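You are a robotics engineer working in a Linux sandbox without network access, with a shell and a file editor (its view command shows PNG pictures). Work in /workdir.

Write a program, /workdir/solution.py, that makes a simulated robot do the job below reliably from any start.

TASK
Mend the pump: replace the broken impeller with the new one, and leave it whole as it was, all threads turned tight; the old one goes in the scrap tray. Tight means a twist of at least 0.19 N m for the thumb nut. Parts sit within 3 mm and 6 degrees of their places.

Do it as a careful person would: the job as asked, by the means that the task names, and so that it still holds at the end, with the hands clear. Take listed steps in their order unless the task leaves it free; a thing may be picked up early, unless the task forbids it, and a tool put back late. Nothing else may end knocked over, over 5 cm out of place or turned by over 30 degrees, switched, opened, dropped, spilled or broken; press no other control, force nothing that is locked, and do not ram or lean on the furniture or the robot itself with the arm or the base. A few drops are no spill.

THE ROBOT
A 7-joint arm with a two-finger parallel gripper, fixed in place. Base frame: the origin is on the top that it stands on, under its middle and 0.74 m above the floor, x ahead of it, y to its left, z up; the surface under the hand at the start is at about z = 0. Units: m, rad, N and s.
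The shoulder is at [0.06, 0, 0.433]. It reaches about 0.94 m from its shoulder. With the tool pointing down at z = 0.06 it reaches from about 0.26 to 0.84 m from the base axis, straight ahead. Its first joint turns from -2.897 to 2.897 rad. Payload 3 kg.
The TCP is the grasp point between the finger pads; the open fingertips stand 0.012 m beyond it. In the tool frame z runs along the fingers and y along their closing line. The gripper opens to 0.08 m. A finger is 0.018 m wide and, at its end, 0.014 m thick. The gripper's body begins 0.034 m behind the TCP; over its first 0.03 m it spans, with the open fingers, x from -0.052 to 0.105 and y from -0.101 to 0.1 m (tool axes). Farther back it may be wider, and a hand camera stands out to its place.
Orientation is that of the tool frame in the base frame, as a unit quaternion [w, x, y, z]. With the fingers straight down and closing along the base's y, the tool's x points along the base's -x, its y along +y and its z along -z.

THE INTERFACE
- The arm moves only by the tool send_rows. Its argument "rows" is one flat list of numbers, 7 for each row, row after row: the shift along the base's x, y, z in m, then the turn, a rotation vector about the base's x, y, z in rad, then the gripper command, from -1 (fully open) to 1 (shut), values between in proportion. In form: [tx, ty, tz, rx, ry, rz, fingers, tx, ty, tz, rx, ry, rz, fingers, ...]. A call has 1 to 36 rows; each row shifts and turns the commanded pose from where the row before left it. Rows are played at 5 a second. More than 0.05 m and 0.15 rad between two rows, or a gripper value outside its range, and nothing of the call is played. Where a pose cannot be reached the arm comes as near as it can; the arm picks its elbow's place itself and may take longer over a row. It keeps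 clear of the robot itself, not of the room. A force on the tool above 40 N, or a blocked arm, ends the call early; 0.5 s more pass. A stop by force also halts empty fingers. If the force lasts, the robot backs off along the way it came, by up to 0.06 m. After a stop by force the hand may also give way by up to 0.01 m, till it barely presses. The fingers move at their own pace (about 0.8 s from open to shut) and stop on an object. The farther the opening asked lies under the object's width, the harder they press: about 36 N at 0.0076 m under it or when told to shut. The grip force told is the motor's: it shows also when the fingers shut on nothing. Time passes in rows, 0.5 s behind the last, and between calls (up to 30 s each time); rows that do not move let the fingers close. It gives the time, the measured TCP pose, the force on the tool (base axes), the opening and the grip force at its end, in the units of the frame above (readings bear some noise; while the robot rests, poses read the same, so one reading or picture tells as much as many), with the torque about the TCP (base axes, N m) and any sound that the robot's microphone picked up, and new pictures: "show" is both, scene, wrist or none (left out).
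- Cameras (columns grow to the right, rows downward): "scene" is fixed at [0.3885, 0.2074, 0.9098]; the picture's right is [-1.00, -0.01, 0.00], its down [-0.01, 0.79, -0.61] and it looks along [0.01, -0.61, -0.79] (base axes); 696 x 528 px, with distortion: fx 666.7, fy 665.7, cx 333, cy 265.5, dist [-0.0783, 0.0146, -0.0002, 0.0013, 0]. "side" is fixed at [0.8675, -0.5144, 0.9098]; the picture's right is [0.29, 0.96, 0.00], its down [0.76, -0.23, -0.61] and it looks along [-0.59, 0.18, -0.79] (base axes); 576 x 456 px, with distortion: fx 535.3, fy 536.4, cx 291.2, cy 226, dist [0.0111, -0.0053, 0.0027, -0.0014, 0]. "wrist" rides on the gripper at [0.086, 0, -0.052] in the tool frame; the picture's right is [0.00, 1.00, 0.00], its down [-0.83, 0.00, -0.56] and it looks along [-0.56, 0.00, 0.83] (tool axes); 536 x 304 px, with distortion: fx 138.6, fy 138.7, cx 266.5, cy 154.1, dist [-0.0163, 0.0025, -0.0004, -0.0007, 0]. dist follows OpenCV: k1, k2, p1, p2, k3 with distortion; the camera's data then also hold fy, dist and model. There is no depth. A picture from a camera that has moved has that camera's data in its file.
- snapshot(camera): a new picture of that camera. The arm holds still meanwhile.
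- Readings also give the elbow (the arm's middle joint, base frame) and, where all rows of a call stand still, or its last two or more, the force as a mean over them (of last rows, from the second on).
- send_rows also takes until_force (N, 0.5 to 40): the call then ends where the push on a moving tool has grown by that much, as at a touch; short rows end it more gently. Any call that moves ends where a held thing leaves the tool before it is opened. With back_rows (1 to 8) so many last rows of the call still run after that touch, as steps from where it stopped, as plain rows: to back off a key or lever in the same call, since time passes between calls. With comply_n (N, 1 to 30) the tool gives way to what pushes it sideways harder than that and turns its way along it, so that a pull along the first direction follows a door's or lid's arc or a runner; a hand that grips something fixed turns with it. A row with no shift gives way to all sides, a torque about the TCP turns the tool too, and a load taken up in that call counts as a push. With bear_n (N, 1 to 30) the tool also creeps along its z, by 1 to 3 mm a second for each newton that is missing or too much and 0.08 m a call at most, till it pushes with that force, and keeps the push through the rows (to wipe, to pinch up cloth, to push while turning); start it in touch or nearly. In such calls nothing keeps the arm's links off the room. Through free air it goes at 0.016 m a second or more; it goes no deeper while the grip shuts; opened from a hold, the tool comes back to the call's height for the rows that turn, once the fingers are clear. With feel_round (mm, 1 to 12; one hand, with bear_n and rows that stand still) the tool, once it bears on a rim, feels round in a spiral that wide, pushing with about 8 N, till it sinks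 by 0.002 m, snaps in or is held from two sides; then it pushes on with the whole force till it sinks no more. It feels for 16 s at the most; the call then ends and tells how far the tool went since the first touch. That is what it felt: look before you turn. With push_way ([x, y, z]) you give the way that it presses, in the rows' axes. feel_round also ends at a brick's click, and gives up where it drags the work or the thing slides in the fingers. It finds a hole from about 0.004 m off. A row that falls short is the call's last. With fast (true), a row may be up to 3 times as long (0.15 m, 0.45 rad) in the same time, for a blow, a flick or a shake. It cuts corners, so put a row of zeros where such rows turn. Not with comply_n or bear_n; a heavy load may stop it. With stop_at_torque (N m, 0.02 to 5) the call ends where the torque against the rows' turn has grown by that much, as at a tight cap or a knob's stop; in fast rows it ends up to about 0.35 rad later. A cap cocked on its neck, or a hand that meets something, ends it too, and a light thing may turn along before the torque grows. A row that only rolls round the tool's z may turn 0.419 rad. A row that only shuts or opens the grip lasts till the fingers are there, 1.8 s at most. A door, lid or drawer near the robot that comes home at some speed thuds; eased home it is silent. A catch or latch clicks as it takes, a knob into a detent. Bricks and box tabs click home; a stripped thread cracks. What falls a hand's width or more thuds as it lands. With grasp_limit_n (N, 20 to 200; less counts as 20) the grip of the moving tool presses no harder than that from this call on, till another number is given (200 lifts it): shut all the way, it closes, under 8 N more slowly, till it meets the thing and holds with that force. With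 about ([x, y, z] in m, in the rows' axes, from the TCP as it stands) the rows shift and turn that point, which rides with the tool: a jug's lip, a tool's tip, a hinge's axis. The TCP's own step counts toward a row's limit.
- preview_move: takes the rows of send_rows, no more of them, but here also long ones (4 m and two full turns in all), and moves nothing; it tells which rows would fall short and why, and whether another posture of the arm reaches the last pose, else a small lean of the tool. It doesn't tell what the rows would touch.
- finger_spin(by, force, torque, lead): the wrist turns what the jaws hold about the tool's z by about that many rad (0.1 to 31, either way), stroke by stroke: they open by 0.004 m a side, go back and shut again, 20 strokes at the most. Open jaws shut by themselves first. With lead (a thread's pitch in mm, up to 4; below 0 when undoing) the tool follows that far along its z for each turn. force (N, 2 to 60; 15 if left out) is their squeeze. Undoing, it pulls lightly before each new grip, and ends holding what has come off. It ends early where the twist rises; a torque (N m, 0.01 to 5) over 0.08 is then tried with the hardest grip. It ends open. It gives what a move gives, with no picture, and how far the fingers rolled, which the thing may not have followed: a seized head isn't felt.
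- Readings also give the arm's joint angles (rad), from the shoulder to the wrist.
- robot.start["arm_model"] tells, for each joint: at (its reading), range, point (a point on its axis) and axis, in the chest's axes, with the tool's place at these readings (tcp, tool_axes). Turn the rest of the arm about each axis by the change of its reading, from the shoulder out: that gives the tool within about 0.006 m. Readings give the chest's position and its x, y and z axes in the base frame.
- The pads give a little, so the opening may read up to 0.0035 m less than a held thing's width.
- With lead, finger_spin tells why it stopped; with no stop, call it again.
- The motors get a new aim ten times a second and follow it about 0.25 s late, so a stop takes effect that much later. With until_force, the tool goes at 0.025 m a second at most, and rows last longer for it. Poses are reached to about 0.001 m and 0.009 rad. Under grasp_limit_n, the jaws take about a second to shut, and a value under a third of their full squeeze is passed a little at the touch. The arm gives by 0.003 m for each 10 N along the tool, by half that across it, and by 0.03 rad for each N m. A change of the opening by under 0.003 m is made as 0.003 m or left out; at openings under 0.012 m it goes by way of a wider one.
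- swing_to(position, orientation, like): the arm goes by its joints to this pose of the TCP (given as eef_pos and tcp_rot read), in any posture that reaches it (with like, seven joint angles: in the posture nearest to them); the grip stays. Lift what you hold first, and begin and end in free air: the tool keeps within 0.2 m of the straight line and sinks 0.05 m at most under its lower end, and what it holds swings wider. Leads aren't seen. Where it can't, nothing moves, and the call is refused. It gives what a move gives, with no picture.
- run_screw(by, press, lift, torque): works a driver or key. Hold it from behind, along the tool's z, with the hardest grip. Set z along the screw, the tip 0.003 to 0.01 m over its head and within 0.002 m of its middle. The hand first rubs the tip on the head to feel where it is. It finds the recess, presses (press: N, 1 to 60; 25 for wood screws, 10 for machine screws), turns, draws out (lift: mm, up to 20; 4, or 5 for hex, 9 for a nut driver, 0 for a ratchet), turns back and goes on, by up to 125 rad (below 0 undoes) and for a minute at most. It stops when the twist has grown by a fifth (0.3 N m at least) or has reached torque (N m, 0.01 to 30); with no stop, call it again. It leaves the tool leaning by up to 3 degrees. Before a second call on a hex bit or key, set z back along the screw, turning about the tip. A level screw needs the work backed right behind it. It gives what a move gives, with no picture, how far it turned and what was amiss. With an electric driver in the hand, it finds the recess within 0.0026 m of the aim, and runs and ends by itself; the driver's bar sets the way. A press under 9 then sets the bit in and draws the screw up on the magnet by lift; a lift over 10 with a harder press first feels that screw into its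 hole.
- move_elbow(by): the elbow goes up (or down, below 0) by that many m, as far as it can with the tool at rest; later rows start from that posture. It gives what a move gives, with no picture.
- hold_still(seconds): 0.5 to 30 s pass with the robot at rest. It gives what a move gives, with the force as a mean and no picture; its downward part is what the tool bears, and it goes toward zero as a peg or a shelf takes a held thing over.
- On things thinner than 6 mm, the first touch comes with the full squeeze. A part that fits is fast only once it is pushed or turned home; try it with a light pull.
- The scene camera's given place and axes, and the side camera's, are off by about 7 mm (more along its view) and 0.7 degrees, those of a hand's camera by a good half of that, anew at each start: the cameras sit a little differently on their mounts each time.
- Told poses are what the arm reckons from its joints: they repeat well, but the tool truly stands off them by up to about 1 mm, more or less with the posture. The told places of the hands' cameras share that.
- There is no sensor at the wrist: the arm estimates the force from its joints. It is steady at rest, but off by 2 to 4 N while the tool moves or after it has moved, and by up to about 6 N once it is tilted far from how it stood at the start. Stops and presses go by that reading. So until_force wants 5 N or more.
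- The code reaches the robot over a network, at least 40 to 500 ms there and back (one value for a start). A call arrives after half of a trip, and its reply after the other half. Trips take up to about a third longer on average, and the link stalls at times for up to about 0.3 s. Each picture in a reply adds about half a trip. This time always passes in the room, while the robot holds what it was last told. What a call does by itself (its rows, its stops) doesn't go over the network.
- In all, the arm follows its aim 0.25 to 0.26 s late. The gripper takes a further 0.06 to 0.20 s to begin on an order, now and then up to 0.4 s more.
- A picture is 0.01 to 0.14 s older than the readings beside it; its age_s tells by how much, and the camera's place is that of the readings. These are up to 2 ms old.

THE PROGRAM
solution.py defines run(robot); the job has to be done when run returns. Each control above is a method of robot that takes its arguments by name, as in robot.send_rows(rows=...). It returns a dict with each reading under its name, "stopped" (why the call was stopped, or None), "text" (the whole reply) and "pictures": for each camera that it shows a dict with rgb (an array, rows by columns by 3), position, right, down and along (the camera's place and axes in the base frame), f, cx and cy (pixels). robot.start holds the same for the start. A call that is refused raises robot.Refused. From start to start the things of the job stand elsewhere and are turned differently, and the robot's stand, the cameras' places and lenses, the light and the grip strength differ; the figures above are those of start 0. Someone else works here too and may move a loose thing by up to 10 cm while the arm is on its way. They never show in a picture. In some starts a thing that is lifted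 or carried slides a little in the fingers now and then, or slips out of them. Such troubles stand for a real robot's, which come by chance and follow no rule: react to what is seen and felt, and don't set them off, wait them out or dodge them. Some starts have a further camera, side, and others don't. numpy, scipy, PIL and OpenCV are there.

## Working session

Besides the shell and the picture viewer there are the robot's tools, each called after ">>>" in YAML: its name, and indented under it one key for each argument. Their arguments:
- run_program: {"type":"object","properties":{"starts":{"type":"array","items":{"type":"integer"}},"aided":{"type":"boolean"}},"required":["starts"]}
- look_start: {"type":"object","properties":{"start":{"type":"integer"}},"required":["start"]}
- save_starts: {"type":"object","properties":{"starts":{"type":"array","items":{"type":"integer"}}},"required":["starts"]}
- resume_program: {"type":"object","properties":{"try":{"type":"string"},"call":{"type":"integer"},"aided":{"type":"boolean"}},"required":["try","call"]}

Start 0 reads:
time_s: 0.0
eef_pos: [0.0917, -0.4625, 0.3467]
tcp_rot: [0.0, 0.001, 1.0, 0.0]
wrist_force: [0.0, 0.0, -0.1]
wrist_torque: [0.0, 0.0, -0.01]
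finger_gap: 0.08
finger_force: 0.0
joint angles: [-1.501, -0.134, -0.002, 2.461, 0.0, 0.815, -1.501]
elbow: [0.0631, -0.039, 0.7569]
chest position: [-0.0001, -0.0, 0.433]
chest axes: [[1.0, 0.0, 0.0], [0.0, 1.0, 0.0], [0.0, 0.0, 1.0]]
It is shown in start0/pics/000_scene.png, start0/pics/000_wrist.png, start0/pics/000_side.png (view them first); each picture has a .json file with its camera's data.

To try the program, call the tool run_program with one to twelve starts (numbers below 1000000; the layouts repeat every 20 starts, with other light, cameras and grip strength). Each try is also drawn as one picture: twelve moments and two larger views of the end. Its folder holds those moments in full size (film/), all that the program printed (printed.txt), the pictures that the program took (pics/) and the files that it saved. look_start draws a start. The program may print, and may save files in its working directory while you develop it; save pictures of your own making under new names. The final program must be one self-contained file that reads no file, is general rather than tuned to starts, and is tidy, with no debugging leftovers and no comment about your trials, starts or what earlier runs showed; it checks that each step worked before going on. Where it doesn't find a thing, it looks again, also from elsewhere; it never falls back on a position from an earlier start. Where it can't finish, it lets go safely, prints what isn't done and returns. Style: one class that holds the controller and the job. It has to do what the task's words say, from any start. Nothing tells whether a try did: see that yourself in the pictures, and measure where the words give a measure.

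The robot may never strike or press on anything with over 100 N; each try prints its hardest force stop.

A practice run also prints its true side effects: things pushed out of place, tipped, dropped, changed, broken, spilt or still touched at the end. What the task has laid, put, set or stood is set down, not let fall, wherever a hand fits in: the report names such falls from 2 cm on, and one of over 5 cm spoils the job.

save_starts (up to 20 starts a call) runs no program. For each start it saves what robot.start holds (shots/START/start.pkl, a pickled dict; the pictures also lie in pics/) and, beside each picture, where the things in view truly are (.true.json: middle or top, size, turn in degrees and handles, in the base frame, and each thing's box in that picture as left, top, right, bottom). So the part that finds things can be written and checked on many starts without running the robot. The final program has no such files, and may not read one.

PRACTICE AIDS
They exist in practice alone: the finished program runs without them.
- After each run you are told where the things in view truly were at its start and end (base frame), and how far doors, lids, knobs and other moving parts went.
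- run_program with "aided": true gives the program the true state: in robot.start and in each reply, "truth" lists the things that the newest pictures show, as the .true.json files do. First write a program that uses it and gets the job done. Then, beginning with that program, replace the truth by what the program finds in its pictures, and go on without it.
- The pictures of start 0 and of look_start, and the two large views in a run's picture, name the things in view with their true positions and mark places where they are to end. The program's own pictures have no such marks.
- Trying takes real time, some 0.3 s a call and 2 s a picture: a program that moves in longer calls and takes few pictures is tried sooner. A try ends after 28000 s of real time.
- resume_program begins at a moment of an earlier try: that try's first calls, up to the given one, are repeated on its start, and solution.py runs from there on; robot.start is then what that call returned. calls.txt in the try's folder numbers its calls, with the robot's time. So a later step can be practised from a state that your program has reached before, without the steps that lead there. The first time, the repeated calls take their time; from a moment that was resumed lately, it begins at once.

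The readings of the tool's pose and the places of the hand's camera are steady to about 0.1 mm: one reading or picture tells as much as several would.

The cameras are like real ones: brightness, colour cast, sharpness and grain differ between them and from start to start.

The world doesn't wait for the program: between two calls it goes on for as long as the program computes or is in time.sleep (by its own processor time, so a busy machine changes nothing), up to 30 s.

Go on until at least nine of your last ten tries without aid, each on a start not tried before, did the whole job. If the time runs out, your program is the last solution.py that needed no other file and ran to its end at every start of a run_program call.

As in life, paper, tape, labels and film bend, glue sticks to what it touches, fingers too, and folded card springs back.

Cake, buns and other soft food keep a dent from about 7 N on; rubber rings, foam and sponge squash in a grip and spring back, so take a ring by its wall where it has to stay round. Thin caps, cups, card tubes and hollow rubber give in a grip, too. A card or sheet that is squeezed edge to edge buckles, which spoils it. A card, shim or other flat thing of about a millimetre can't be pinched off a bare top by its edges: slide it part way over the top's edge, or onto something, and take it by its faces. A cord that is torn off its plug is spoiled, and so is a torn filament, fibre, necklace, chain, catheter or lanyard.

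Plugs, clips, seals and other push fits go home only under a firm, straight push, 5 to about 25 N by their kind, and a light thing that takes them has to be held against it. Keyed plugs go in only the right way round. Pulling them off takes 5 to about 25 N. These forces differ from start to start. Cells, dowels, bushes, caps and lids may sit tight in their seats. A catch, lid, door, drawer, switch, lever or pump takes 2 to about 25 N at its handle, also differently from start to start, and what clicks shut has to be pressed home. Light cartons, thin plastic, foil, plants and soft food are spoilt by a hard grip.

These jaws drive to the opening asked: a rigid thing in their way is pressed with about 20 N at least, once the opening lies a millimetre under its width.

```bash
cd /workdir; ls -laR . | head -50; for f in start0/pics/*.json; do echo $f; cat $f; echo; done; nproc; free -g; python3 -c "import cv2, scipy, numpy, sys; print(cv2.__version__, scipy.__version__, numpy.__version__, sys.version)"
```

```text
.:
total 16
drwxr-xr-x  4 agent agent 4096 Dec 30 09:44 .
drwxr-xr-x 22 root  root  4096 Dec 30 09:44 ..
drwxr-xr-x  2 agent agent 4096 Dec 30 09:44 pics
drwxr-xr-x  3 agent agent 4096 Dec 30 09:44 start0

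./pics:
total 8
drwxr-xr-x 2 agent agent 4096 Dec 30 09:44 .
drwxr-xr-x 4 agent agent 4096 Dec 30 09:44 ..

./start0:
total 12
drwxr-xr-x 3 agent agent 4096 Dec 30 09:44 .
drwxr-xr-x 4 agent agent 4096 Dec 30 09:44 ..
drwxr-xr-x 2 agent agent 4096 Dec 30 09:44 pics

./start0/pics:
total 1080
drwxr-xr-x 2 agent agent   4096 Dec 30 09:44 .
drwxr-xr-x 3 agent agent   4096 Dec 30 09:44 ..
-rw-r--r-- 1 agent agent    275 Jan  1  1970 000_scene.json
-rw-r--r-- 1 agent agent 461111 Jan  1  1970 000_scene.png
-rw-r--r-- 1 agent agent    277 Jan  1  1970 000_side.json
-rw-r--r-- 1 agent agent 389476 Jan  1  1970 000_side.png
-rw-r--r-- 1 agent agent    274 Jan  1  1970 000_wrist.json
-rw-r--r-- 1 agent agent 226388 Jan  1  1970 000_wrist.png
start0/pics/000_scene.json
{"position": [0.3885, 0.2074, 0.9098], "right": [-1.0, -0.0086, 0.0], "down": [-0.0068, 0.7887, -0.6147], "along": [0.0053, -0.6147, -0.7887], "f": 666.7, "cx": 333.0, "cy": 265.5, "fy": 665.7, "dist": [-0.0783, 0.0146, -0.0002, 0.0013, 0], "model": "radial", "age_s": 0.034}
start0/pics/000_side.json
{"position": [0.8675, -0.5144, 0.9098], "right": [0.2862, 0.9582, 0.0], "down": [0.7573, -0.2262, -0.6127], "along": [-0.5871, 0.1754, -0.7903], "f": 535.3, "cx": 291.2, "cy": 226.0, "fy": 536.4, "dist": [0.0111, -0.0053, 0.0027, -0.0014, 0], "model": "radial", "age_s": 0.088}
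start0/pics/000_wrist.json
{"position": [0.006, -0.4624, 0.3983], "right": [0.0014, 1.0, 0.0013], "down": [0.8275, -0.002, 0.5614], "along": [0.5614, 0.0003, -0.8275], "f": 138.6, "cx": 266.5, "cy": 154.1, "fy": 138.7, "dist": [-0.0163, 0.0025, -0.0004, -0.0007, 0], "model": "radial", "age_s": 0.022}
2
               total        used        free      shared  buff/cache   available
Mem:               3           0           3           0           0           3
Swap:              0           0           0
4.12.0 1.16.1 2.3.5 3.13.15 (main, Aug  5 2026, 12:25:43) [GCC 15.3.0]
```

View /workdir/start0/pics/000_scene.png

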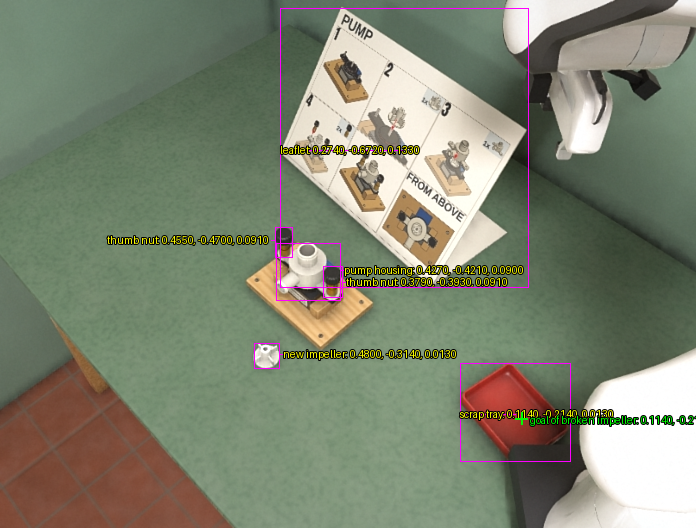

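View /workdir/start0/pics/000_wrist.png

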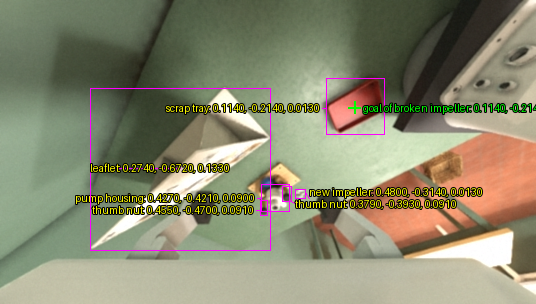

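View /workdir/start0/pics/000_side.png

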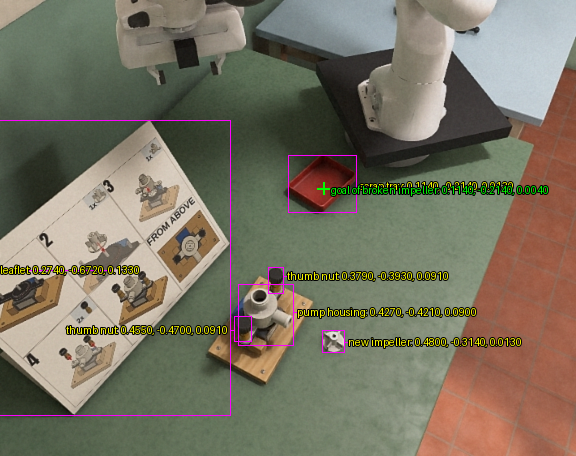

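>>> save_starts:
  starts: [0,1,2,3,4,5,6,7,8,9,10,11,12,13,14,15,16,17,18,19]

```text
shots/0: start.pkl, pics/000_scene.true.json, pics/000_wrist.true.json, pics/000_side.true.json
shots/1: start.pkl, pics/000_scene.true.json, pics/000_wrist.true.json, pics/000_side.true.json
shots/2: start.pkl, pics/000_scene.true.json, pics/000_wrist.true.json, pics/000_side.true.json
shots/3: start.pkl, pics/000_scene.true.json, pics/000_wrist.true.json, pics/000_side.true.json
shots/4: start.pkl, pics/000_scene.true.json, pics/000_wrist.true.json, pics/000_side.true.json
shots/5: start.pkl, pics/000_scene.true.json, pics/000_wrist.true.json, pics/000_side.true.json
shots/6: start.pkl, pics/000_scene.true.json, pics/000_wrist.true.json, pics/000_side.true.json
shots/7: start.pkl, pics/000_scene.true.json, pics/000_wrist.true.json, pics/000_side.true.json
shots/8: start.pkl, pics/000_scene.true.json, pics/000_wrist.true.json, pics/000_side.true.json
shots/9: start.pkl, pics/000_scene.true.json, pics/000_wrist.true.json, pics/000_side.true.json
shots/10: start.pkl, pics/000_scene.true.json, pics/000_wrist.true.json, pics/000_side.true.json
start 11: the simulator could not run this start; take another
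shots/12: start.pkl, pics/000_scene.true.json, pics/000_wrist.true.json, pics/000_side.true.json
shots/13: start.pkl, pics/000_scene.true.json, pics/000_wrist.true.json, pics/000_side.true.json
shots/14: start.pkl, pics/000_scene.true.json, pics/000_wrist.true.json, pics/000_side.true.json
shots/15: start.pkl, pics/000_scene.true.json, pics/000_wrist.true.json, pics/000_side.true.json
shots/16: start.pkl, pics/000_scene.true.json, pics/000_wrist.true.json, pics/000_side.true.json
shots/17: start.pkl, pics/000_scene.true.json, pics/000_wrist.true.json, pics/000_side.true.json
shots/18: start.pkl, pics/000_scene.true.json, pics/000_wrist.true.json, pics/000_side.true.json
shots/19: start.pkl, pics/000_scene.true.json, pics/000_wrist.true.json, pics/000_side.true.json
```

```bash
cd /workdir; ls -R shots | head -40
```

```text
shots:
0
1
10
12
13
14
15
16
17
18
19
2
3
4
5
6
7
8
9

shots/0:
pics
start.pkl

shots/0/pics:
000_scene.json
000_scene.png
000_scene.true.json
000_side.json
000_side.png
000_side.true.json
000_wrist.json
000_wrist.png
000_wrist.true.json

shots/1:
pics
start.pkl
```

```bash
cd /workdir; cat shots/0/pics/000_scene.true.json; echo; python3 -c "
import pickle
s=pickle.load(open('shots/0/start.pkl','rb'))
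for k,v in s.items():
    if k=='pictures':
        for c,p in v.items(): print(c,{a:(b if a!='rgb' else b.shape) for a,b in p.items()})
    else: print(k,repr(v))
"
```

```text
{"time_s": 0.0, "things": [{"name": "new impeller", "centre": [0.48, -0.314, 0.013], "size": [0.04, 0.04, 0.025], "yaw": 127.0, "tilt": 0, "foot_top_z": [0.0, 0.025], "box": [254, 343, 279, 368]}, {"name": "pump housing", "centre": [0.427, -0.421, 0.09], "size": [0.132, 0.086, 0.06], "yaw": 135.0, "tilt": 0, "foot_top_z": [0.06, 0.12], "box": [276, 243, 340, 300]}, {"name": "thumb nut", "centre": [0.455, -0.47, 0.091], "size": [0.026, 0.026, 0.05], "yaw": 135.0, "tilt": 0, "foot_top_z": [0.066, 0.116], "box": [275, 227, 292, 257]}, {"name": "thumb nut", "centre": [0.379, -0.393, 0.091], "size": [0.026, 0.026, 0.05], "yaw": 135.0, "tilt": 0, "foot_top_z": [0.066, 0.116], "box": [323, 266, 342, 297]}, {"name": "scrap", "top": [0.114, -0.214, 0.004], "size": [0.116, 0.086], "yaw": 124.0}, {"name": "leaflet", "centre": [0.274, -0.672, 0.133], "size": [0.42, 0.193, 0.265], "yaw": 130.0, "tilt": 0, "foot_top_z": [0.0, 0.265], "box": [280, 8, 528, 287]}, {"name": "scrap tray", "centre": [0.114, -0.214, 0.013], "size": [0.13, 0.1, 0.025], "yaw": 124.0, "tilt": 0, "foot_top_z": [0.0, 0.025], "box": [460, 363, 570, 461]}]}
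stopped None
text 'time_s: 0.0\neef_pos: [0.0917, -0.4625, 0.3467]\ntcp_rot: [0.0, 0.001, 1.0, 0.0]\nwrist_force: [0.0, 0.0, -0.1]\nwrist_torque: [0.0, 0.0, -0.01]\nfinger_gap: 0.08\nfinger_force: 0.0\njoint angles: [-1.501, -0.134, -0.002, 2.461, 0.0, 0.815, -1.501]\nelbow: [0.0631, -0.039, 0.7569]\nchest position: [-0.0001, -0.0, 0.433]\nchest axes: [[1.0, 0.0, 0.0], [0.0, 1.0, 0.0], [0.0, 0.0, 1.0]]'
time_s 0.0
eef_pos [0.0917, -0.4625, 0.3467]
tcp_rot [0.0, 0.001, 1.0, 0.0]
wrist_force [0.0, 0.0, -0.1]
wrist_torque [0.0, 0.0, -0.01]
finger_gap 0.08
finger_force 0.0
joint angles [-1.501, -0.134, -0.002, 2.461, 0.0, 0.815, -1.501]
elbow [0.0631, -0.039, 0.7569]
chest position [-0.0001, -0.0, 0.433]
chest axes [[1.0, 0.0, 0.0], [0.0, 1.0, 0.0], [0.0, 0.0, 1.0]]
scene {'position': array([0.3885, 0.2074, 0.9098]), 'right': array([-1.    , -0.0086,  0.    ]), 'down': array([-0.0068,  0.7887, -0.6147]), 'along': array([ 0.0053, -0.6147, -0.7887]), 'f': 666.7, 'cx': 333.0, 'cy': 265.5, 'fy': 665.7, 'dist': array([-0.0783,  0.0146, -0.0002,  0.0013,  0.    ]), 'model': 'radial', 'age_s': 0.034, 'rgb': (528, 696, 3)}
wrist {'position': array([ 0.006 , -0.4624,  0.3983]), 'right': array([0.0014, 1.    , 0.0013]), 'down': array([ 0.8275, -0.002 ,  0.5614]), 'along': array([ 5.614e-01,  3.000e-04, -8.275e-01]), 'f': 138.6, 'cx': 266.5, 'cy': 154.1, 'fy': 138.7, 'dist': array([-0.0163,  0.0025, -0.0004, -0.0007,  0.    ]), 'model': 'radial', 'age_s': 0.022, 'rgb': (304, 536, 3)}
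side {'position': array([ 0.8675, -0.5144,  0.9098]), 'right': array([0.2862, 0.9582, 0.    ]), 'down': array([ 0.7573, -0.2262, -0.6127]), 'along': array([-0.5871,  0.1754, -0.7903]), 'f': 535.3, 'cx': 291.2, 'cy': 226.0, 'fy': 536.4, 'dist': array([ 0.0111, -0.0053,  0.0027, -0.0014,  0.    ]), 'model': 'radial', 'age_s': 0.088, 'rgb': (456, 576, 3)}
arm_model {'at': [-1.50133, -0.13404, -0.00087, 2.46109, 0.0, 0.81455, -1.50133], 'range': [[-2.86234, 2.86234], [-1.72788, 1.72788], [-2.86234, 2.86234], [0.10472, 3.03687], [-2.86234, 2.86234], [-0.57596, 3.12414], [-3.64774, 2.07694]], 'point': [[0.06, 0.0, 0.0], [0.06, 0.0, 0.0], [0.0571, 0.0421, 0.3132], [0.0627, -0.0395, 0.3242], [0.0857, -0.3746, 0.1207], [0.0857, -0.3746, 0.1207], [0.0918, -0.4624, 0.0137]], 'axis': [[0.0, 0.0, 1.0], [0.9976, 0.0694, 0.0], [-0.0093, 0.1333, 0.991], [0.9976, 0.0685, 0.0001], [0.0499, -0.7256, -0.6863], [0.9976, 0.0686, 0.0001], [0.0001, 0.0, -1.0]], 'slides': [False, False, False, False, False, False, False], 'tcp': [0.0918, -0.4624, -0.0863], 'tool_axes': [[-1.0, 0.0009, -0.0001], [0.0009, 1.0, 0.0], [0.0001, 0.0, -1.0]]}
```

```bash
cd /workdir; mkdir -p v; python3 -c "
import pickle,cv2,numpy as np,os,json
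ids=sorted(int(x) for x in os.listdir('shots'))
ims=[]
for i in ids:
    s=pickle.load(open(f'shots/{i}/start.pkl','rb'))
    print(i,s['eef_pos'],s['tcp_rot'],{c:(p['rgb'].shape,np.round(p['position'],2).tolist(),p['f']) for c,p in s['pictures'].items()})
    im=cv2.resize(s['pictures']['scene']['rgb'],(464,352),interpolation=cv2.INTER_AREA)
    cv2.putText(im,str(i),(5,25),0,0.9,(255,255,0),2)
    ims.append(im)
ims.append(ims[0]*0)
for k in range(2):
    sub=ims[k*12:k*12+12]
    while len(sub)<12: sub.append(ims[0]*0)
    cv2.imwrite(f'v/all{k}.png',np.vstack([np.hstack(sub[r*4:r*4+4]) for r in range(3)])[...,::-1])
s=pickle.load(open(f'shots/0/start.pkl','rb'))
cv2.imwrite('v/a.png',cv2.resize(s['pictures']['scene']['rgb'][0:380,230:540],None,fx=3.5,fy=3.5,interpolation=cv2.INTER_CUBIC)[...,::-1])
"
```

```text
0 [0.0917, -0.4625, 0.3467] [0.0, 0.001, 1.0, 0.0] {'scene': ((528, 696, 3), [0.39, 0.21, 0.91], 666.7), 'wrist': ((304, 536, 3), [0.01, -0.46, 0.4], 138.6), 'side': ((456, 576, 3), [0.87, -0.51, 0.91], 535.3)}
1 [0.4477, -0.121, 0.3619] [-0.001, 0.0, 1.0, -0.001] {'scene': ((528, 696, 3), [0.65, 0.68, 0.89], 636.6), 'wrist': ((304, 536, 3), [0.36, -0.12, 0.41], 138.6), 'side': ((456, 576, 3), [1.04, 0.16, 0.75], 528.2)}
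2 [0.3123, -0.2944, 0.3701] [0.0, 0.0, 1.0, 0.0] {'scene': ((528, 696, 3), [1.07, -0.41, 0.97], 666.7), 'wrist': ((304, 536, 3), [0.23, -0.29, 0.42], 138.6), 'side': ((456, 576, 3), [0.4, -0.91, 0.74], 481.3)}
3 [0.355, 0.2976, 0.3228] [0.0, 0.001, 1.0, 0.001] {'scene': ((528, 696, 3), [0.71, 0.94, 0.79], 622.2), 'wrist': ((304, 536, 3), [0.27, 0.3, 0.37], 138.6), 'side': ((456, 576, 3), [-0.42, 0.38, 0.72], 589.9)}
4 [0.2626, 0.4867, 0.3074] [0.0, -0.002, 1.0, 0.0] {'scene': ((528, 696, 3), [0.63, 0.98, 0.68], 610.2), 'wrist': ((304, 536, 3), [0.18, 0.49, 0.36], 138.6), 'side': ((456, 576, 3), [0.52, -0.26, 0.93], 478.4)}
5 [-0.0526, -0.4644, 0.2964] [0.0, 0.0, 1.0, 0.0] {'scene': ((528, 696, 3), [0.68, -0.62, 0.9], 595.7), 'wrist': ((304, 536, 3), [-0.14, -0.47, 0.35], 138.6), 'side': ((456, 576, 3), [0.33, 0.21, 0.9], 607.2)}
6 [0.5377, 0.027, 0.3096] [0.001, 0.001, 1.0, 0.0] {'scene': ((528, 696, 3), [0.98, 0.27, 0.68], 653.5), 'wrist': ((304, 536, 3), [0.45, 0.03, 0.36], 138.6), 'side': ((456, 576, 3), [0.98, -0.52, 0.68], 490.4)}
7 [0.3137, -0.418, 0.2827] [0.0, 0.0, 1.0, 0.0] {'scene': ((528, 696, 3), [0.93, 0.13, 0.72], 666.7), 'wrist': ((304, 536, 3), [0.23, -0.42, 0.33], 138.6), 'side': ((456, 576, 3), [-0.16, -0.16, 0.8], 568.2)}
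8 [-0.0047, -0.5329, 0.3731] [0.0, 0.0, 1.0, 0.001] {'scene': ((528, 696, 3), [0.28, 0.28, 0.68], 666.7), 'wrist': ((304, 536, 3), [-0.09, -0.53, 0.42], 138.6), 'side': ((456, 576, 3), [0.24, 0.9, 1.1], 607.2)}
9 [0.4472, -0.0687, 0.3785] [-0.001, -0.001, 1.0, 0.0] {'scene': ((528, 696, 3), [0.79, -0.6, 0.84], 626.0), 'wrist': ((304, 536, 3), [0.36, -0.07, 0.43], 138.6), 'side': ((456, 576, 3), [0.42, 0.31, 0.63], 607.2)}
10 [0.376, -0.2392, 0.3128] [0.0, 0.0, 1.0, 0.0] {'scene': ((528, 696, 3), [0.4, 0.39, 0.58], 666.7), 'wrist': ((304, 536, 3), [0.29, -0.24, 0.36], 138.6), 'side': ((456, 576, 3), [0.97, -0.66, 0.58], 528.2)}
12 [0.4846, -0.0464, 0.3117] [0.0, 0.0, 1.0, 0.0] {'scene': ((528, 696, 3), [0.85, -0.56, 0.78], 620.2), 'wrist': ((304, 536, 3), [0.4, -0.05, 0.36], 138.6), 'side': ((456, 576, 3), [0.14, 0.31, 0.66], 576.2)}
13 [0.5213, -0.0249, 0.3692] [0.0, -0.001, 1.0, 0.0] {'scene': ((528, 696, 3), [0.97, -0.42, 0.83], 582.4), 'wrist': ((304, 536, 3), [0.43, -0.03, 0.42], 138.6), 'side': ((456, 576, 3), [0.31, 0.27, 0.75], 607.2)}
14 [0.3815, -0.2456, 0.3455] [0.0, 0.0, 1.0, 0.0] {'scene': ((528, 696, 3), [0.97, -0.04, 0.81], 584.2), 'wrist': ((304, 536, 3), [0.3, -0.25, 0.4], 138.6), 'side': ((456, 576, 3), [0.08, 0.41, 0.81], 607.2)}
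15 [0.4841, 0.1431, 0.3391] [0.0, 0.0, 1.0, 0.0] {'scene': ((528, 696, 3), [-0.16, 0.82, 1.02], 666.7), 'wrist': ((304, 536, 3), [0.4, 0.14, 0.39], 138.6), 'side': ((456, 576, 3), [0.96, 0.5, 0.77], 597.0)}
16 [0.2267, -0.3648, 0.2922] [0.0, 0.0, 1.0, -0.001] {'scene': ((528, 696, 3), [0.84, -0.57, 0.73], 592.4), 'wrist': ((304, 536, 3), [0.14, -0.37, 0.34], 138.6), 'side': ((456, 576, 3), [0.29, -1.07, 0.73], 488.4)}
17 [0.2832, -0.3082, 0.2785] [0.0, 0.001, 1.0, -0.001] {'scene': ((528, 696, 3), [1.02, 0.22, 0.58], 666.7), 'wrist': ((304, 536, 3), [0.2, -0.31, 0.33], 138.6), 'side': ((456, 576, 3), [0.93, -0.51, 0.63], 569.7)}
18 [0.2582, -0.468, 0.3067] [0.0, 0.0, 1.0, 0.0] {'scene': ((528, 696, 3), [0.94, -0.67, 0.74], 568.2), 'wrist': ((304, 536, 3), [0.17, -0.47, 0.36], 138.6), 'side': ((456, 576, 3), [0.39, 0.35, 0.74], 576.2)}
19 [0.449, -0.1166, 0.3453] [0.001, 0.0, 1.0, 0.0] {'scene': ((528, 696, 3), [0.83, -0.7, 0.77], 565.7), 'wrist': ((304, 536, 3), [0.36, -0.12, 0.4], 138.6), 'side': ((456, 576, 3), [-0.31, -0.05, 0.77], 539.2)}
```

View /workdir/v/all0.png

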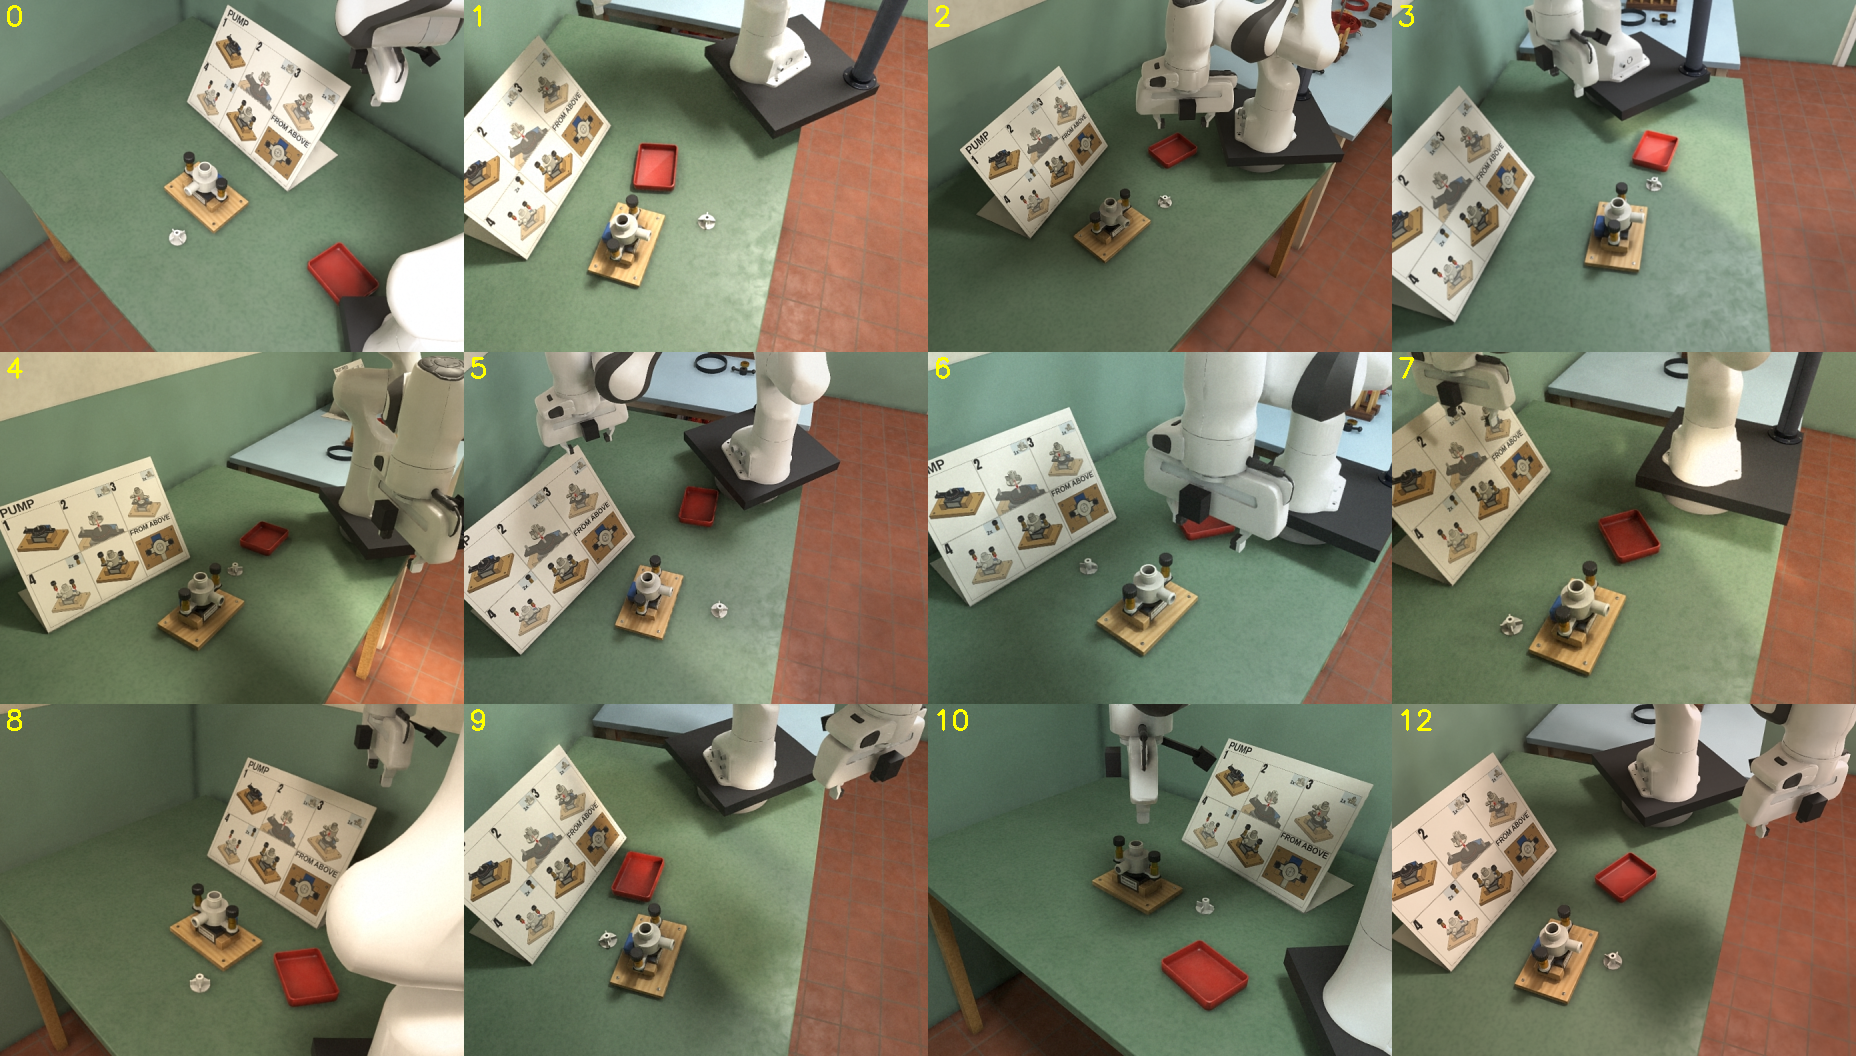

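View /workdir/v/all1.png

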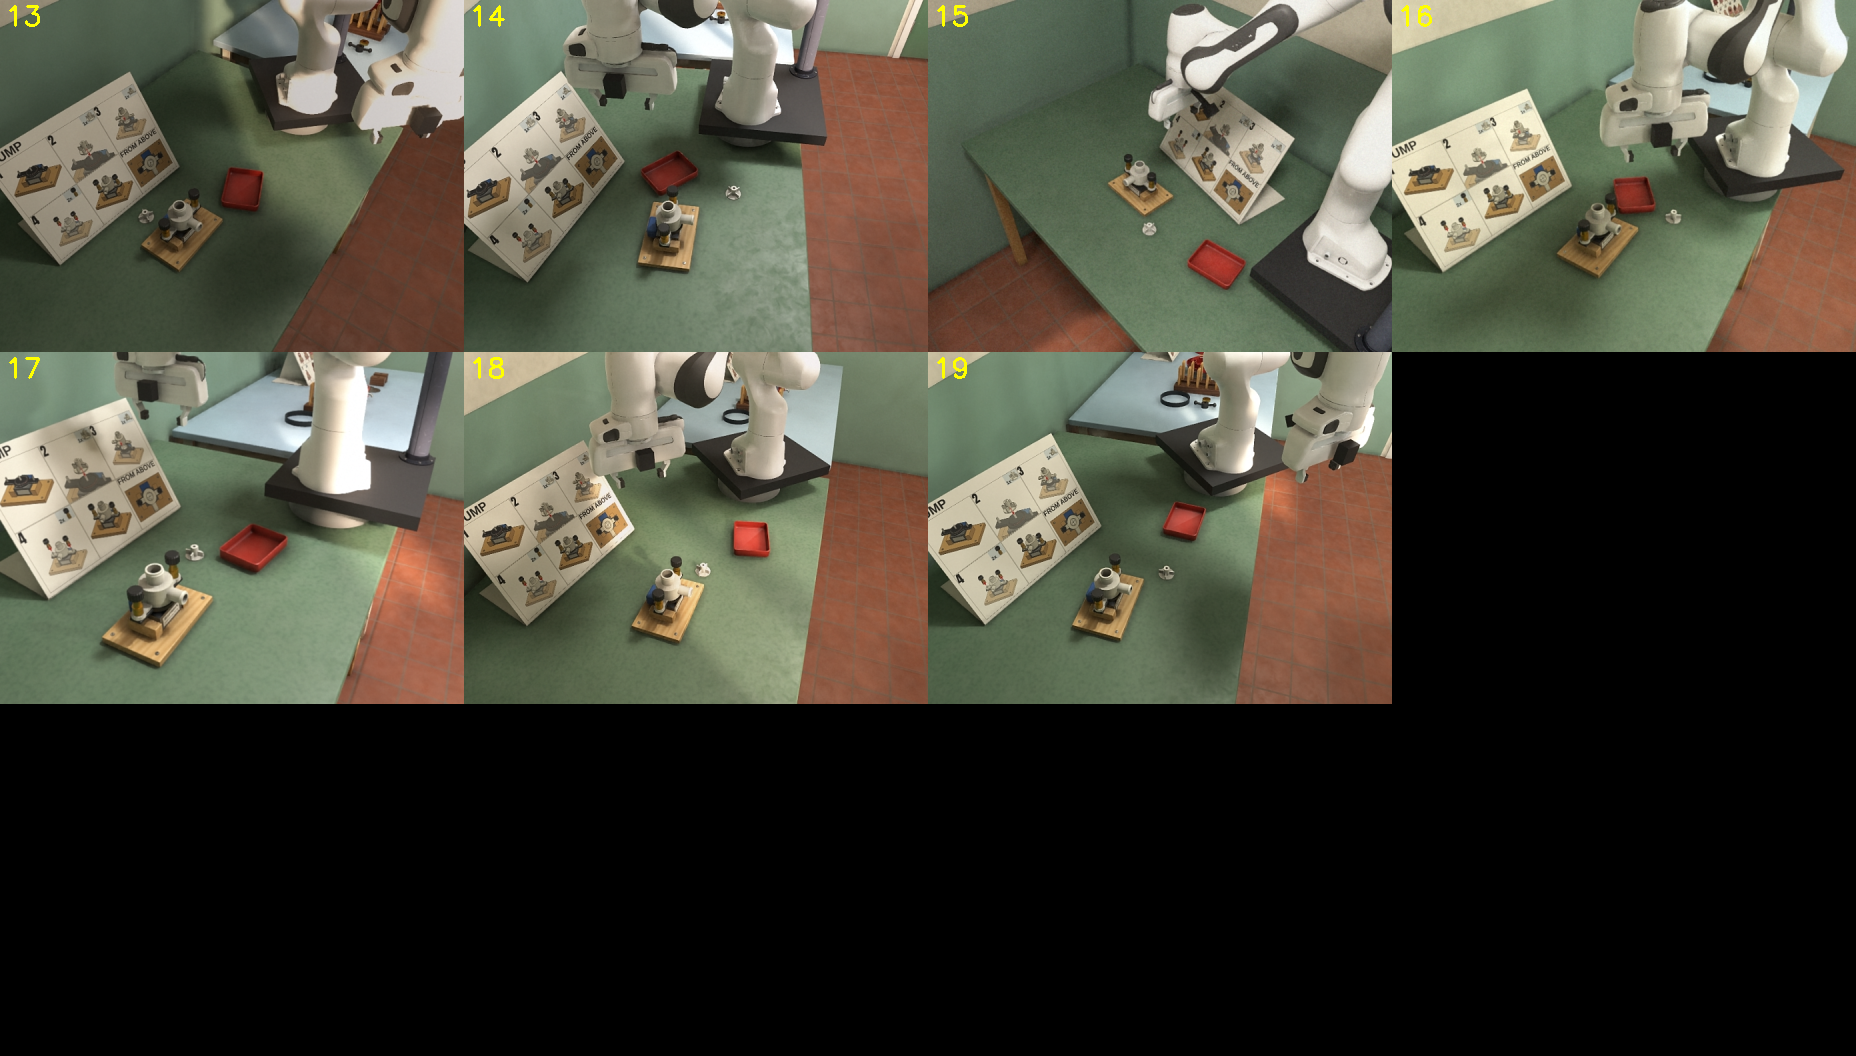

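View /workdir/v/a.png

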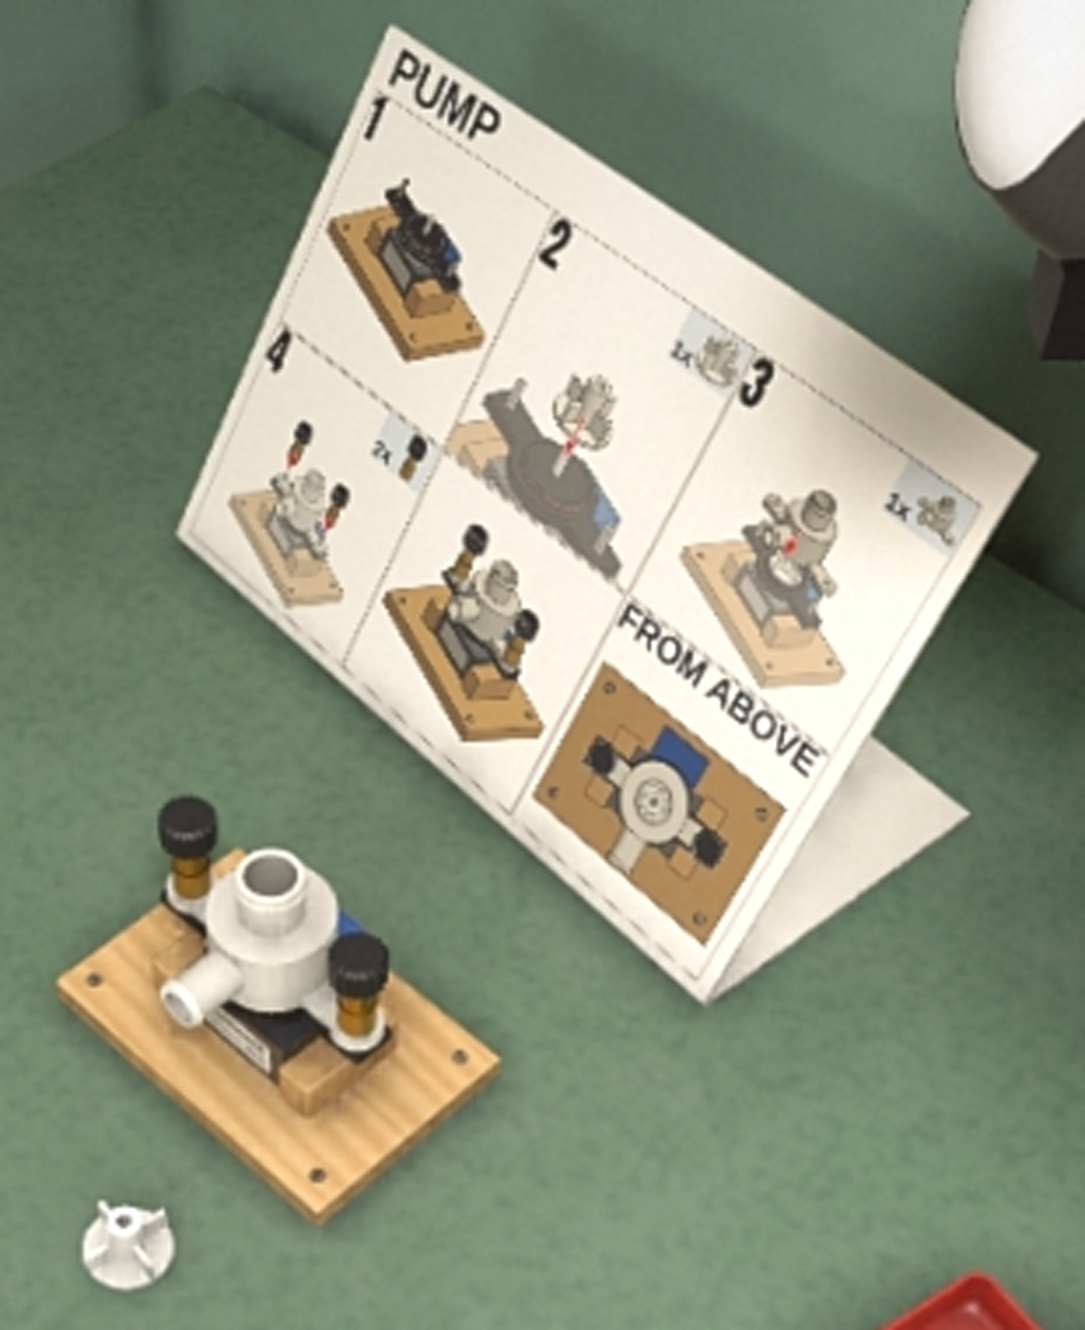

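```bash
cd /workdir; python3 -c "
import pickle,cv2,numpy as np,os,json
ids=sorted(int(x) for x in os.listdir('shots'))
for i in ids:
    T={}
    for c in ['scene','side','wrist']:
        for t in json.load(open(f'shots/{i}/pics/000_{c}.true.json'))['things']:
            T[(t['name'],tuple(t.get('centre',t.get('top'))))]=t
    nuts=[np.array(k[1]) for k in T if k[0]=='thumb nut']
    c=np.mean(nuts,0)
    h=[t for k,t in T.items() if k[0]=='pump housing'][0]
    a=np.radians(h['yaw']); R=np.array([[np.cos(a),np.sin(a)],[-np.sin(a),np.cos(a)]])
    print(i,'c',c.round(3),'r',np.hypot(*c[:2]).round(2),'yaw',h['yaw'],'nutdist',np.linalg.norm(nuts[0]-nuts[-1]).round(4),h['size'])
    for k,t in T.items():
        if k[0] not in('scrap',): print('     ',k[0],(R@(np.array(k[1])[:2]-c[:2])).round(3),k[1][2],'r',np.hypot(*k[1][:2]).round(2),'yaw',t['yaw']-h['yaw'],t['size'])
" | awk '{print}' | grep -v -e 'thumb' 
```

```text
0 c [ 0.417 -0.432  0.091] r 0.6 yaw 135.0 nutdist 0.1082 [0.132, 0.086, 0.06]
      new impeller [ 0.039 -0.128] 0.013 r 0.57 yaw -8.0 [0.04, 0.04, 0.025]
      pump housing [ 0.    -0.014] 0.09 r 0.6 yaw 0.0 [0.132, 0.086, 0.06]
      leaflet [-0.069  0.271] 0.133 r 0.73 yaw -5.0 [0.42, 0.193, 0.265]
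      scrap tray [0.368 0.06 ] 0.013 r 0.24 yaw -11.0 [0.13, 0.1, 0.025]
1 c [0.573 0.276 0.091] r 0.64 yaw -135.0 nutdist 0.1075 [0.132, 0.086, 0.06]
      new impeller [ 0.107 -0.156] 0.013 r 0.5 yaw 191.0 [0.04, 0.04, 0.025]
      pump housing [ 0.    -0.014] 0.09 r 0.63 yaw 0.0 [0.132, 0.086, 0.06]
      leaflet [0.11  0.283] 0.133 r 0.7 yaw -4.0 [0.42, 0.193, 0.265]
      scrap tray [0.214 0.005] 0.013 r 0.44 yaw 13.0 [0.13, 0.1, 0.025]
2 c [ 0.311 -0.467  0.091] r 0.56 yaw 135.0 nutdist 0.1075 [0.132, 0.086, 0.06]
      new impeller [ 0.173 -0.04 ] 0.013 r 0.38 yaw -9.0 [0.04, 0.04, 0.025]
      pump housing [-0.    -0.014] 0.09 r 0.56 yaw 0.0 [0.132, 0.086, 0.06]
3 c [0.361 0.488 0.091] r 0.61 yaw -135.0 nutdist 0.1082 [0.132, 0.086, 0.06]
      new impeller [ 0.174 -0.068] 0.013 r 0.45 yaw 250.0 [0.04, 0.04, 0.025]
      pump housing [-0.    -0.014] 0.09 r 0.61 yaw 0.0 [0.132, 0.086, 0.06]
      leaflet [-0.046  0.362] 0.133 r 0.7 yaw -6.0 [0.42, 0.193, 0.265]
      scrap tray [ 0.297 -0.061] 0.013 r 0.34 yaw -12.0 [0.13, 0.1, 0.025]
4 c [0.573 0.276 0.091] r 0.64 yaw -135.0 nutdist 0.1075 [0.132, 0.086, 0.06]
      new impeller [0.185 0.033] 0.013 r 0.48 yaw 312.0 [0.04, 0.04, 0.025]
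      pump housing [ 0.    -0.014] 0.09 r 0.63 yaw 0.0 [0.132, 0.086, 0.06]
5 c [ 0.241 -0.467  0.091] r 0.53 yaw 135.0 nutdist 0.1082 [0.132, 0.086, 0.06]
      new impeller [ 0.024 -0.171] 0.013 r 0.48 yaw 16.0 [0.04, 0.04, 0.025]
      pump housing [ 0.    -0.014] 0.09 r 0.52 yaw 0.0 [0.132, 0.086, 0.06]
      leaflet [0.011 0.267] 0.133 r 0.65 yaw -19.0 [0.42, 0.193, 0.265]
      scrap tray [ 0.333 -0.038] 0.013 r 0.21 yaw 5.0 [0.13, 0.1, 0.025]
6 c [ 0.5   -0.11   0.091] r 0.51 yaw 180.0 nutdist 0.108 [0.132, 0.086, 0.06]
      new impeller [0.016 0.188] 0.013 r 0.57 yaw -240.0 [0.04, 0.04, 0.025]
      pump housing [ 0.    -0.014] 0.09 r 0.51 yaw 0.0 [0.132, 0.086, 0.06]
7 c [ 0.5   -0.11   0.091] r 0.51 yaw 180.0 nutdist 0.108 [0.132, 0.086, 0.06]
      new impeller [-0.053  0.118] 0.013 r 0.6 yaw -231.0 [0.04, 0.04, 0.025]
      pump housing [ 0.    -0.014] 0.09 r 0.51 yaw 0.0 [0.132, 0.086, 0.06]
      leaflet [0.194 0.373] 0.133 r 0.57 yaw -1.0 [0.42, 0.193, 0.265]
      scrap tray [ 0.248 -0.005] 0.013 r 0.27 yaw -136.0 [0.13, 0.1, 0.025]
8 c [ 0.311 -0.467  0.091] r 0.56 yaw 135.0 nutdist 0.1075 [0.132, 0.086, 0.06]
      new impeller [ 0.084 -0.118] 0.013 r 0.47 yaw -311.0 [0.04, 0.04, 0.025]
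      pump housing [-0.    -0.014] 0.09 r 0.56 yaw 0.0 [0.132, 0.086, 0.06]
      leaflet [-0.06   0.301] 0.133 r 0.74 yaw -5.0 [0.42, 0.193, 0.265]
      scrap tray [0.22  0.042] 0.013 r 0.36 yaw -34.0 [0.13, 0.1, 0.025]
9 c [ 0.382 -0.467  0.091] r 0.6 yaw 135.0 nutdist 0.1075 [0.132, 0.086, 0.06]
      new impeller [0.008 0.105] 0.013 r 0.61 yaw 34.0 [0.04, 0.04, 0.025]
      pump housing [-0.    -0.014] 0.09 r 0.6 yaw 0.0 [0.132, 0.086, 0.06]
10 c [ 0.382 -0.467  0.091] r 0.6 yaw 135.0 nutdist 0.1075 [0.132, 0.086, 0.06]
      new impeller [0.166 0.042] 0.013 r 0.45 yaw 12.0 [0.04, 0.04, 0.025]
      pump housing [-0.    -0.014] 0.09 r 0.6 yaw 0.0 [0.132, 0.086, 0.06]
      scrap tray [ 0.29  -0.132] 0.013 r 0.32 yaw -11.0 [0.13, 0.1, 0.025]
12 c [ 0.382 -0.467  0.091] r 0.6 yaw 135.0 nutdist 0.1075 [0.132, 0.086, 0.06]
      new impeller [ 0.035 -0.112] 0.013 r 0.57 yaw -103.0 [0.04, 0.04, 0.025]
      pump housing [-0.    -0.014] 0.09 r 0.6 yaw 0.0 [0.132, 0.086, 0.06]
      scrap tray [ 0.269 -0.066] 0.013 r 0.33 yaw -28.0 [0.13, 0.1, 0.025]
13 c [ 0.417 -0.432  0.091] r 0.6 yaw 135.0 nutdist 0.1082 [0.132, 0.086, 0.06]
      new impeller [-0.014  0.112] 0.013 r 0.63 yaw -24.0 [0.04, 0.04, 0.025]
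      pump housing [ 0.    -0.014] 0.09 r 0.6 yaw 0.0 [0.132, 0.086, 0.06]
14 c [ 0.45  -0.16   0.091] r 0.48 yaw 180.0 nutdist 0.108 [0.132, 0.086, 0.06]
      new impeller [ 0.154 -0.142] 0.013 r 0.3 yaw -134.0 [0.04, 0.04, 0.025]
      pump housing [ 0.    -0.014] 0.09 r 0.47 yaw 0.0 [0.132, 0.086, 0.06]
      leaflet [0.056 0.327] 0.133 r 0.63 yaw -17.0 [0.42, 0.193, 0.265]
      scrap tray [0.195 0.036] 0.013 r 0.32 yaw -46.0 [0.13, 0.1, 0.025]
15 c [0.6   0.19  0.091] r 0.63 yaw 180.0 nutdist 0.108 [0.132, 0.086, 0.06]
      new impeller [ 0.135 -0.08 ] 0.013 r 0.54 yaw -352.0 [0.04, 0.04, 0.025]
      pump housing [ 0.    -0.014] 0.09 r 0.63 yaw 0.0 [0.132, 0.086, 0.06]
      leaflet [0.103 0.255] 0.133 r 0.5 yaw -8.0 [0.42, 0.193, 0.265]
      scrap tray [ 0.352 -0.029] 0.013 r 0.33 yaw -349.0 [0.13, 0.1, 0.025]
16 c [ 0.17  -0.467  0.091] r 0.5 yaw 135.0 nutdist 0.1075 [0.132, 0.086, 0.06]
      new impeller [ 0.18  -0.115] 0.013 r 0.29 yaw -239.0 [0.04, 0.04, 0.025]
      pump housing [-0.    -0.014] 0.09 r 0.49 yaw 0.0 [0.132, 0.086, 0.06]
      broken impeller [-0.  0.] 0.077 r 0.5 yaw 0.0 [0.04, 0.04, 0.025]
      scrap tray [0.196 0.016] 0.013 r 0.34 yaw -141.0 [0.13, 0.1, 0.025]
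17 c [ 0.55  -0.16   0.091] r 0.57 yaw 180.0 nutdist 0.108 [0.132, 0.086, 0.06]
      new impeller [0.201 0.046] 0.013 r 0.41 yaw -172.0 [0.04, 0.04, 0.025]
      pump housing [ 0.    -0.014] 0.09 r 0.57 yaw 0.0 [0.132, 0.086, 0.06]
      leaflet [0.164 0.299] 0.133 r 0.6 yaw -6.0 [0.42, 0.193, 0.265]
      scrap tray [ 0.272 -0.063] 0.013 r 0.29 yaw -189.0 [0.13, 0.1, 0.025]
18 c [ 0.382 -0.467  0.091] r 0.6 yaw 135.0 nutdist 0.1075 [0.132, 0.086, 0.06]
      new impeller [ 0.144 -0.039] 0.013 r 0.46 yaw -103.0 [0.04, 0.04, 0.025]
      pump housing [-0.    -0.014] 0.09 r 0.6 yaw 0.0 [0.132, 0.086, 0.06]
      leaflet [0.054 0.349] 0.133 r 0.68 yaw -12.0 [0.42, 0.193, 0.265]
      scrap tray [ 0.303 -0.134] 0.013 r 0.31 yaw 14.0 [0.13, 0.1, 0.025]
19 c [ 0.311 -0.538  0.091] r 0.62 yaw 135.0 nutdist 0.1082 [0.132, 0.086, 0.06]
      new impeller [ 0.131 -0.109] 0.013 r 0.47 yaw -85.0 [0.04, 0.04, 0.025]
      pump housing [-0.    -0.014] 0.09 r 0.62 yaw 0.0 [0.132, 0.086, 0.06]
```

```bash
cd /workdir; cat > base.py <<'EOF'
import numpy as np, pickle, os
from scipy.spatial.transform import Rotation as Rot

def rot_of(q): return Rot.from_quat([q[1],q[2],q[3],q[0]])
def down(yaw, tilt=0.0):
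    "tool pointing down; tool x at angle yaw; tilt about tool y"
    c,s=np.cos(yaw),np.sin(yaw)
    return Rot.from_matrix(np.array([[c,s,0],[s,-c,0],[0,0,-1]]))*Rot.from_rotvec([0,tilt,0])
class Arm:
    def __init__(s,robot):
        s.r=robot; s.last=robot.start; s.g=-1.0; s.log=[]
    @property
    def p(s): return np.array(s.last['eef_pos'])
    @property
    def R(s): return rot_of(s.last['tcp_rot'])
    def note(s,tag,r):
        s.last=r if 'eef_pos' in r else s.last
        print('==',tag); print(r['text'])
        return r
    def go(s,p,R=None,g=None,step=0.04,tag='go',**kw):
        if g is not None: s.g=g
        d=np.array(p)-s.p
        w=(R*s.R.inv()).as_rotvec() if R is not None else np.zeros(3)
        n=int(max(1,np.ceil(np.linalg.norm(d)/step),np.ceil(np.linalg.norm(w)/0.14)))
        rows=[float(x) for x in list(d/n)+list(w/n)+[s.g]]*n
        r=s.note(tag,s.r.send_rows(rows=rows,**kw))
        print('  err',(s.p-p).round(4))
        return r
    def grip(s,g,**kw):
        s.g=g
        return s.note('grip',s.r.send_rows(rows=[0,0,0,0,0,0,g],**kw))
    def snap(s,cam,tag=''):
        r=s.r.snapshot(camera=cam)
        s.log.append(dict(tag=tag,cam=cam,pic=r['pictures'][cam],p=s.p,q=s.last['tcp_rot'],truth=r.get('truth')))
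        pickle.dump(s.log,open('log.pkl','wb'))
        return r
EOF
cat base.py > solution.py; cat >> solution.py <<'EOF'
def run(robot):
    print(os.getcwd(), os.path.exists('/workdir/base.py'))
    a=Arm(robot)
    T=robot.start['truth']; print(T)
    T=T['things'] if isinstance(T,dict) else T
    nuts=[np.array(t['centre']) for t in T if t['name']=='thumb nut']
    c=np.mean(nuts,0); imp=np.array([t['centre'] for t in T if t['name']=='new impeller'][0])
    a.go([c[0],c[1],0.25],down(np.pi))
    r=a.snap('wrist'); print(r.keys(), r['text'])
    for yaw in (np.pi, np.pi/2, np.pi*1.5):
        a.go([c[0],c[1],0.2],down(np.pi))
        a.go([c[0],c[1],0.15],down(yaw)); a.snap('wrist')
    a.go([c[0],c[1],0.25],down(np.pi))
    a.go([imp[0],imp[1],0.15],down(np.pi))
    a.go([imp[0],imp[1],0.05],down(np.pi)); a.snap('wrist')
    a.go([imp[0],imp[1],0.02],down(np.pi)); a.snap('wrist')
    a.go([imp[0]+0.06,imp[1],0.02],down(np.pi)); a.snap('wrist')
    a.go([imp[0]+0.086,imp[1],0.02],down(np.pi)); a.snap('wrist')
    a.go([imp[0],imp[1],0.25],down(np.pi))
EOF
```

```text
(no output)
```

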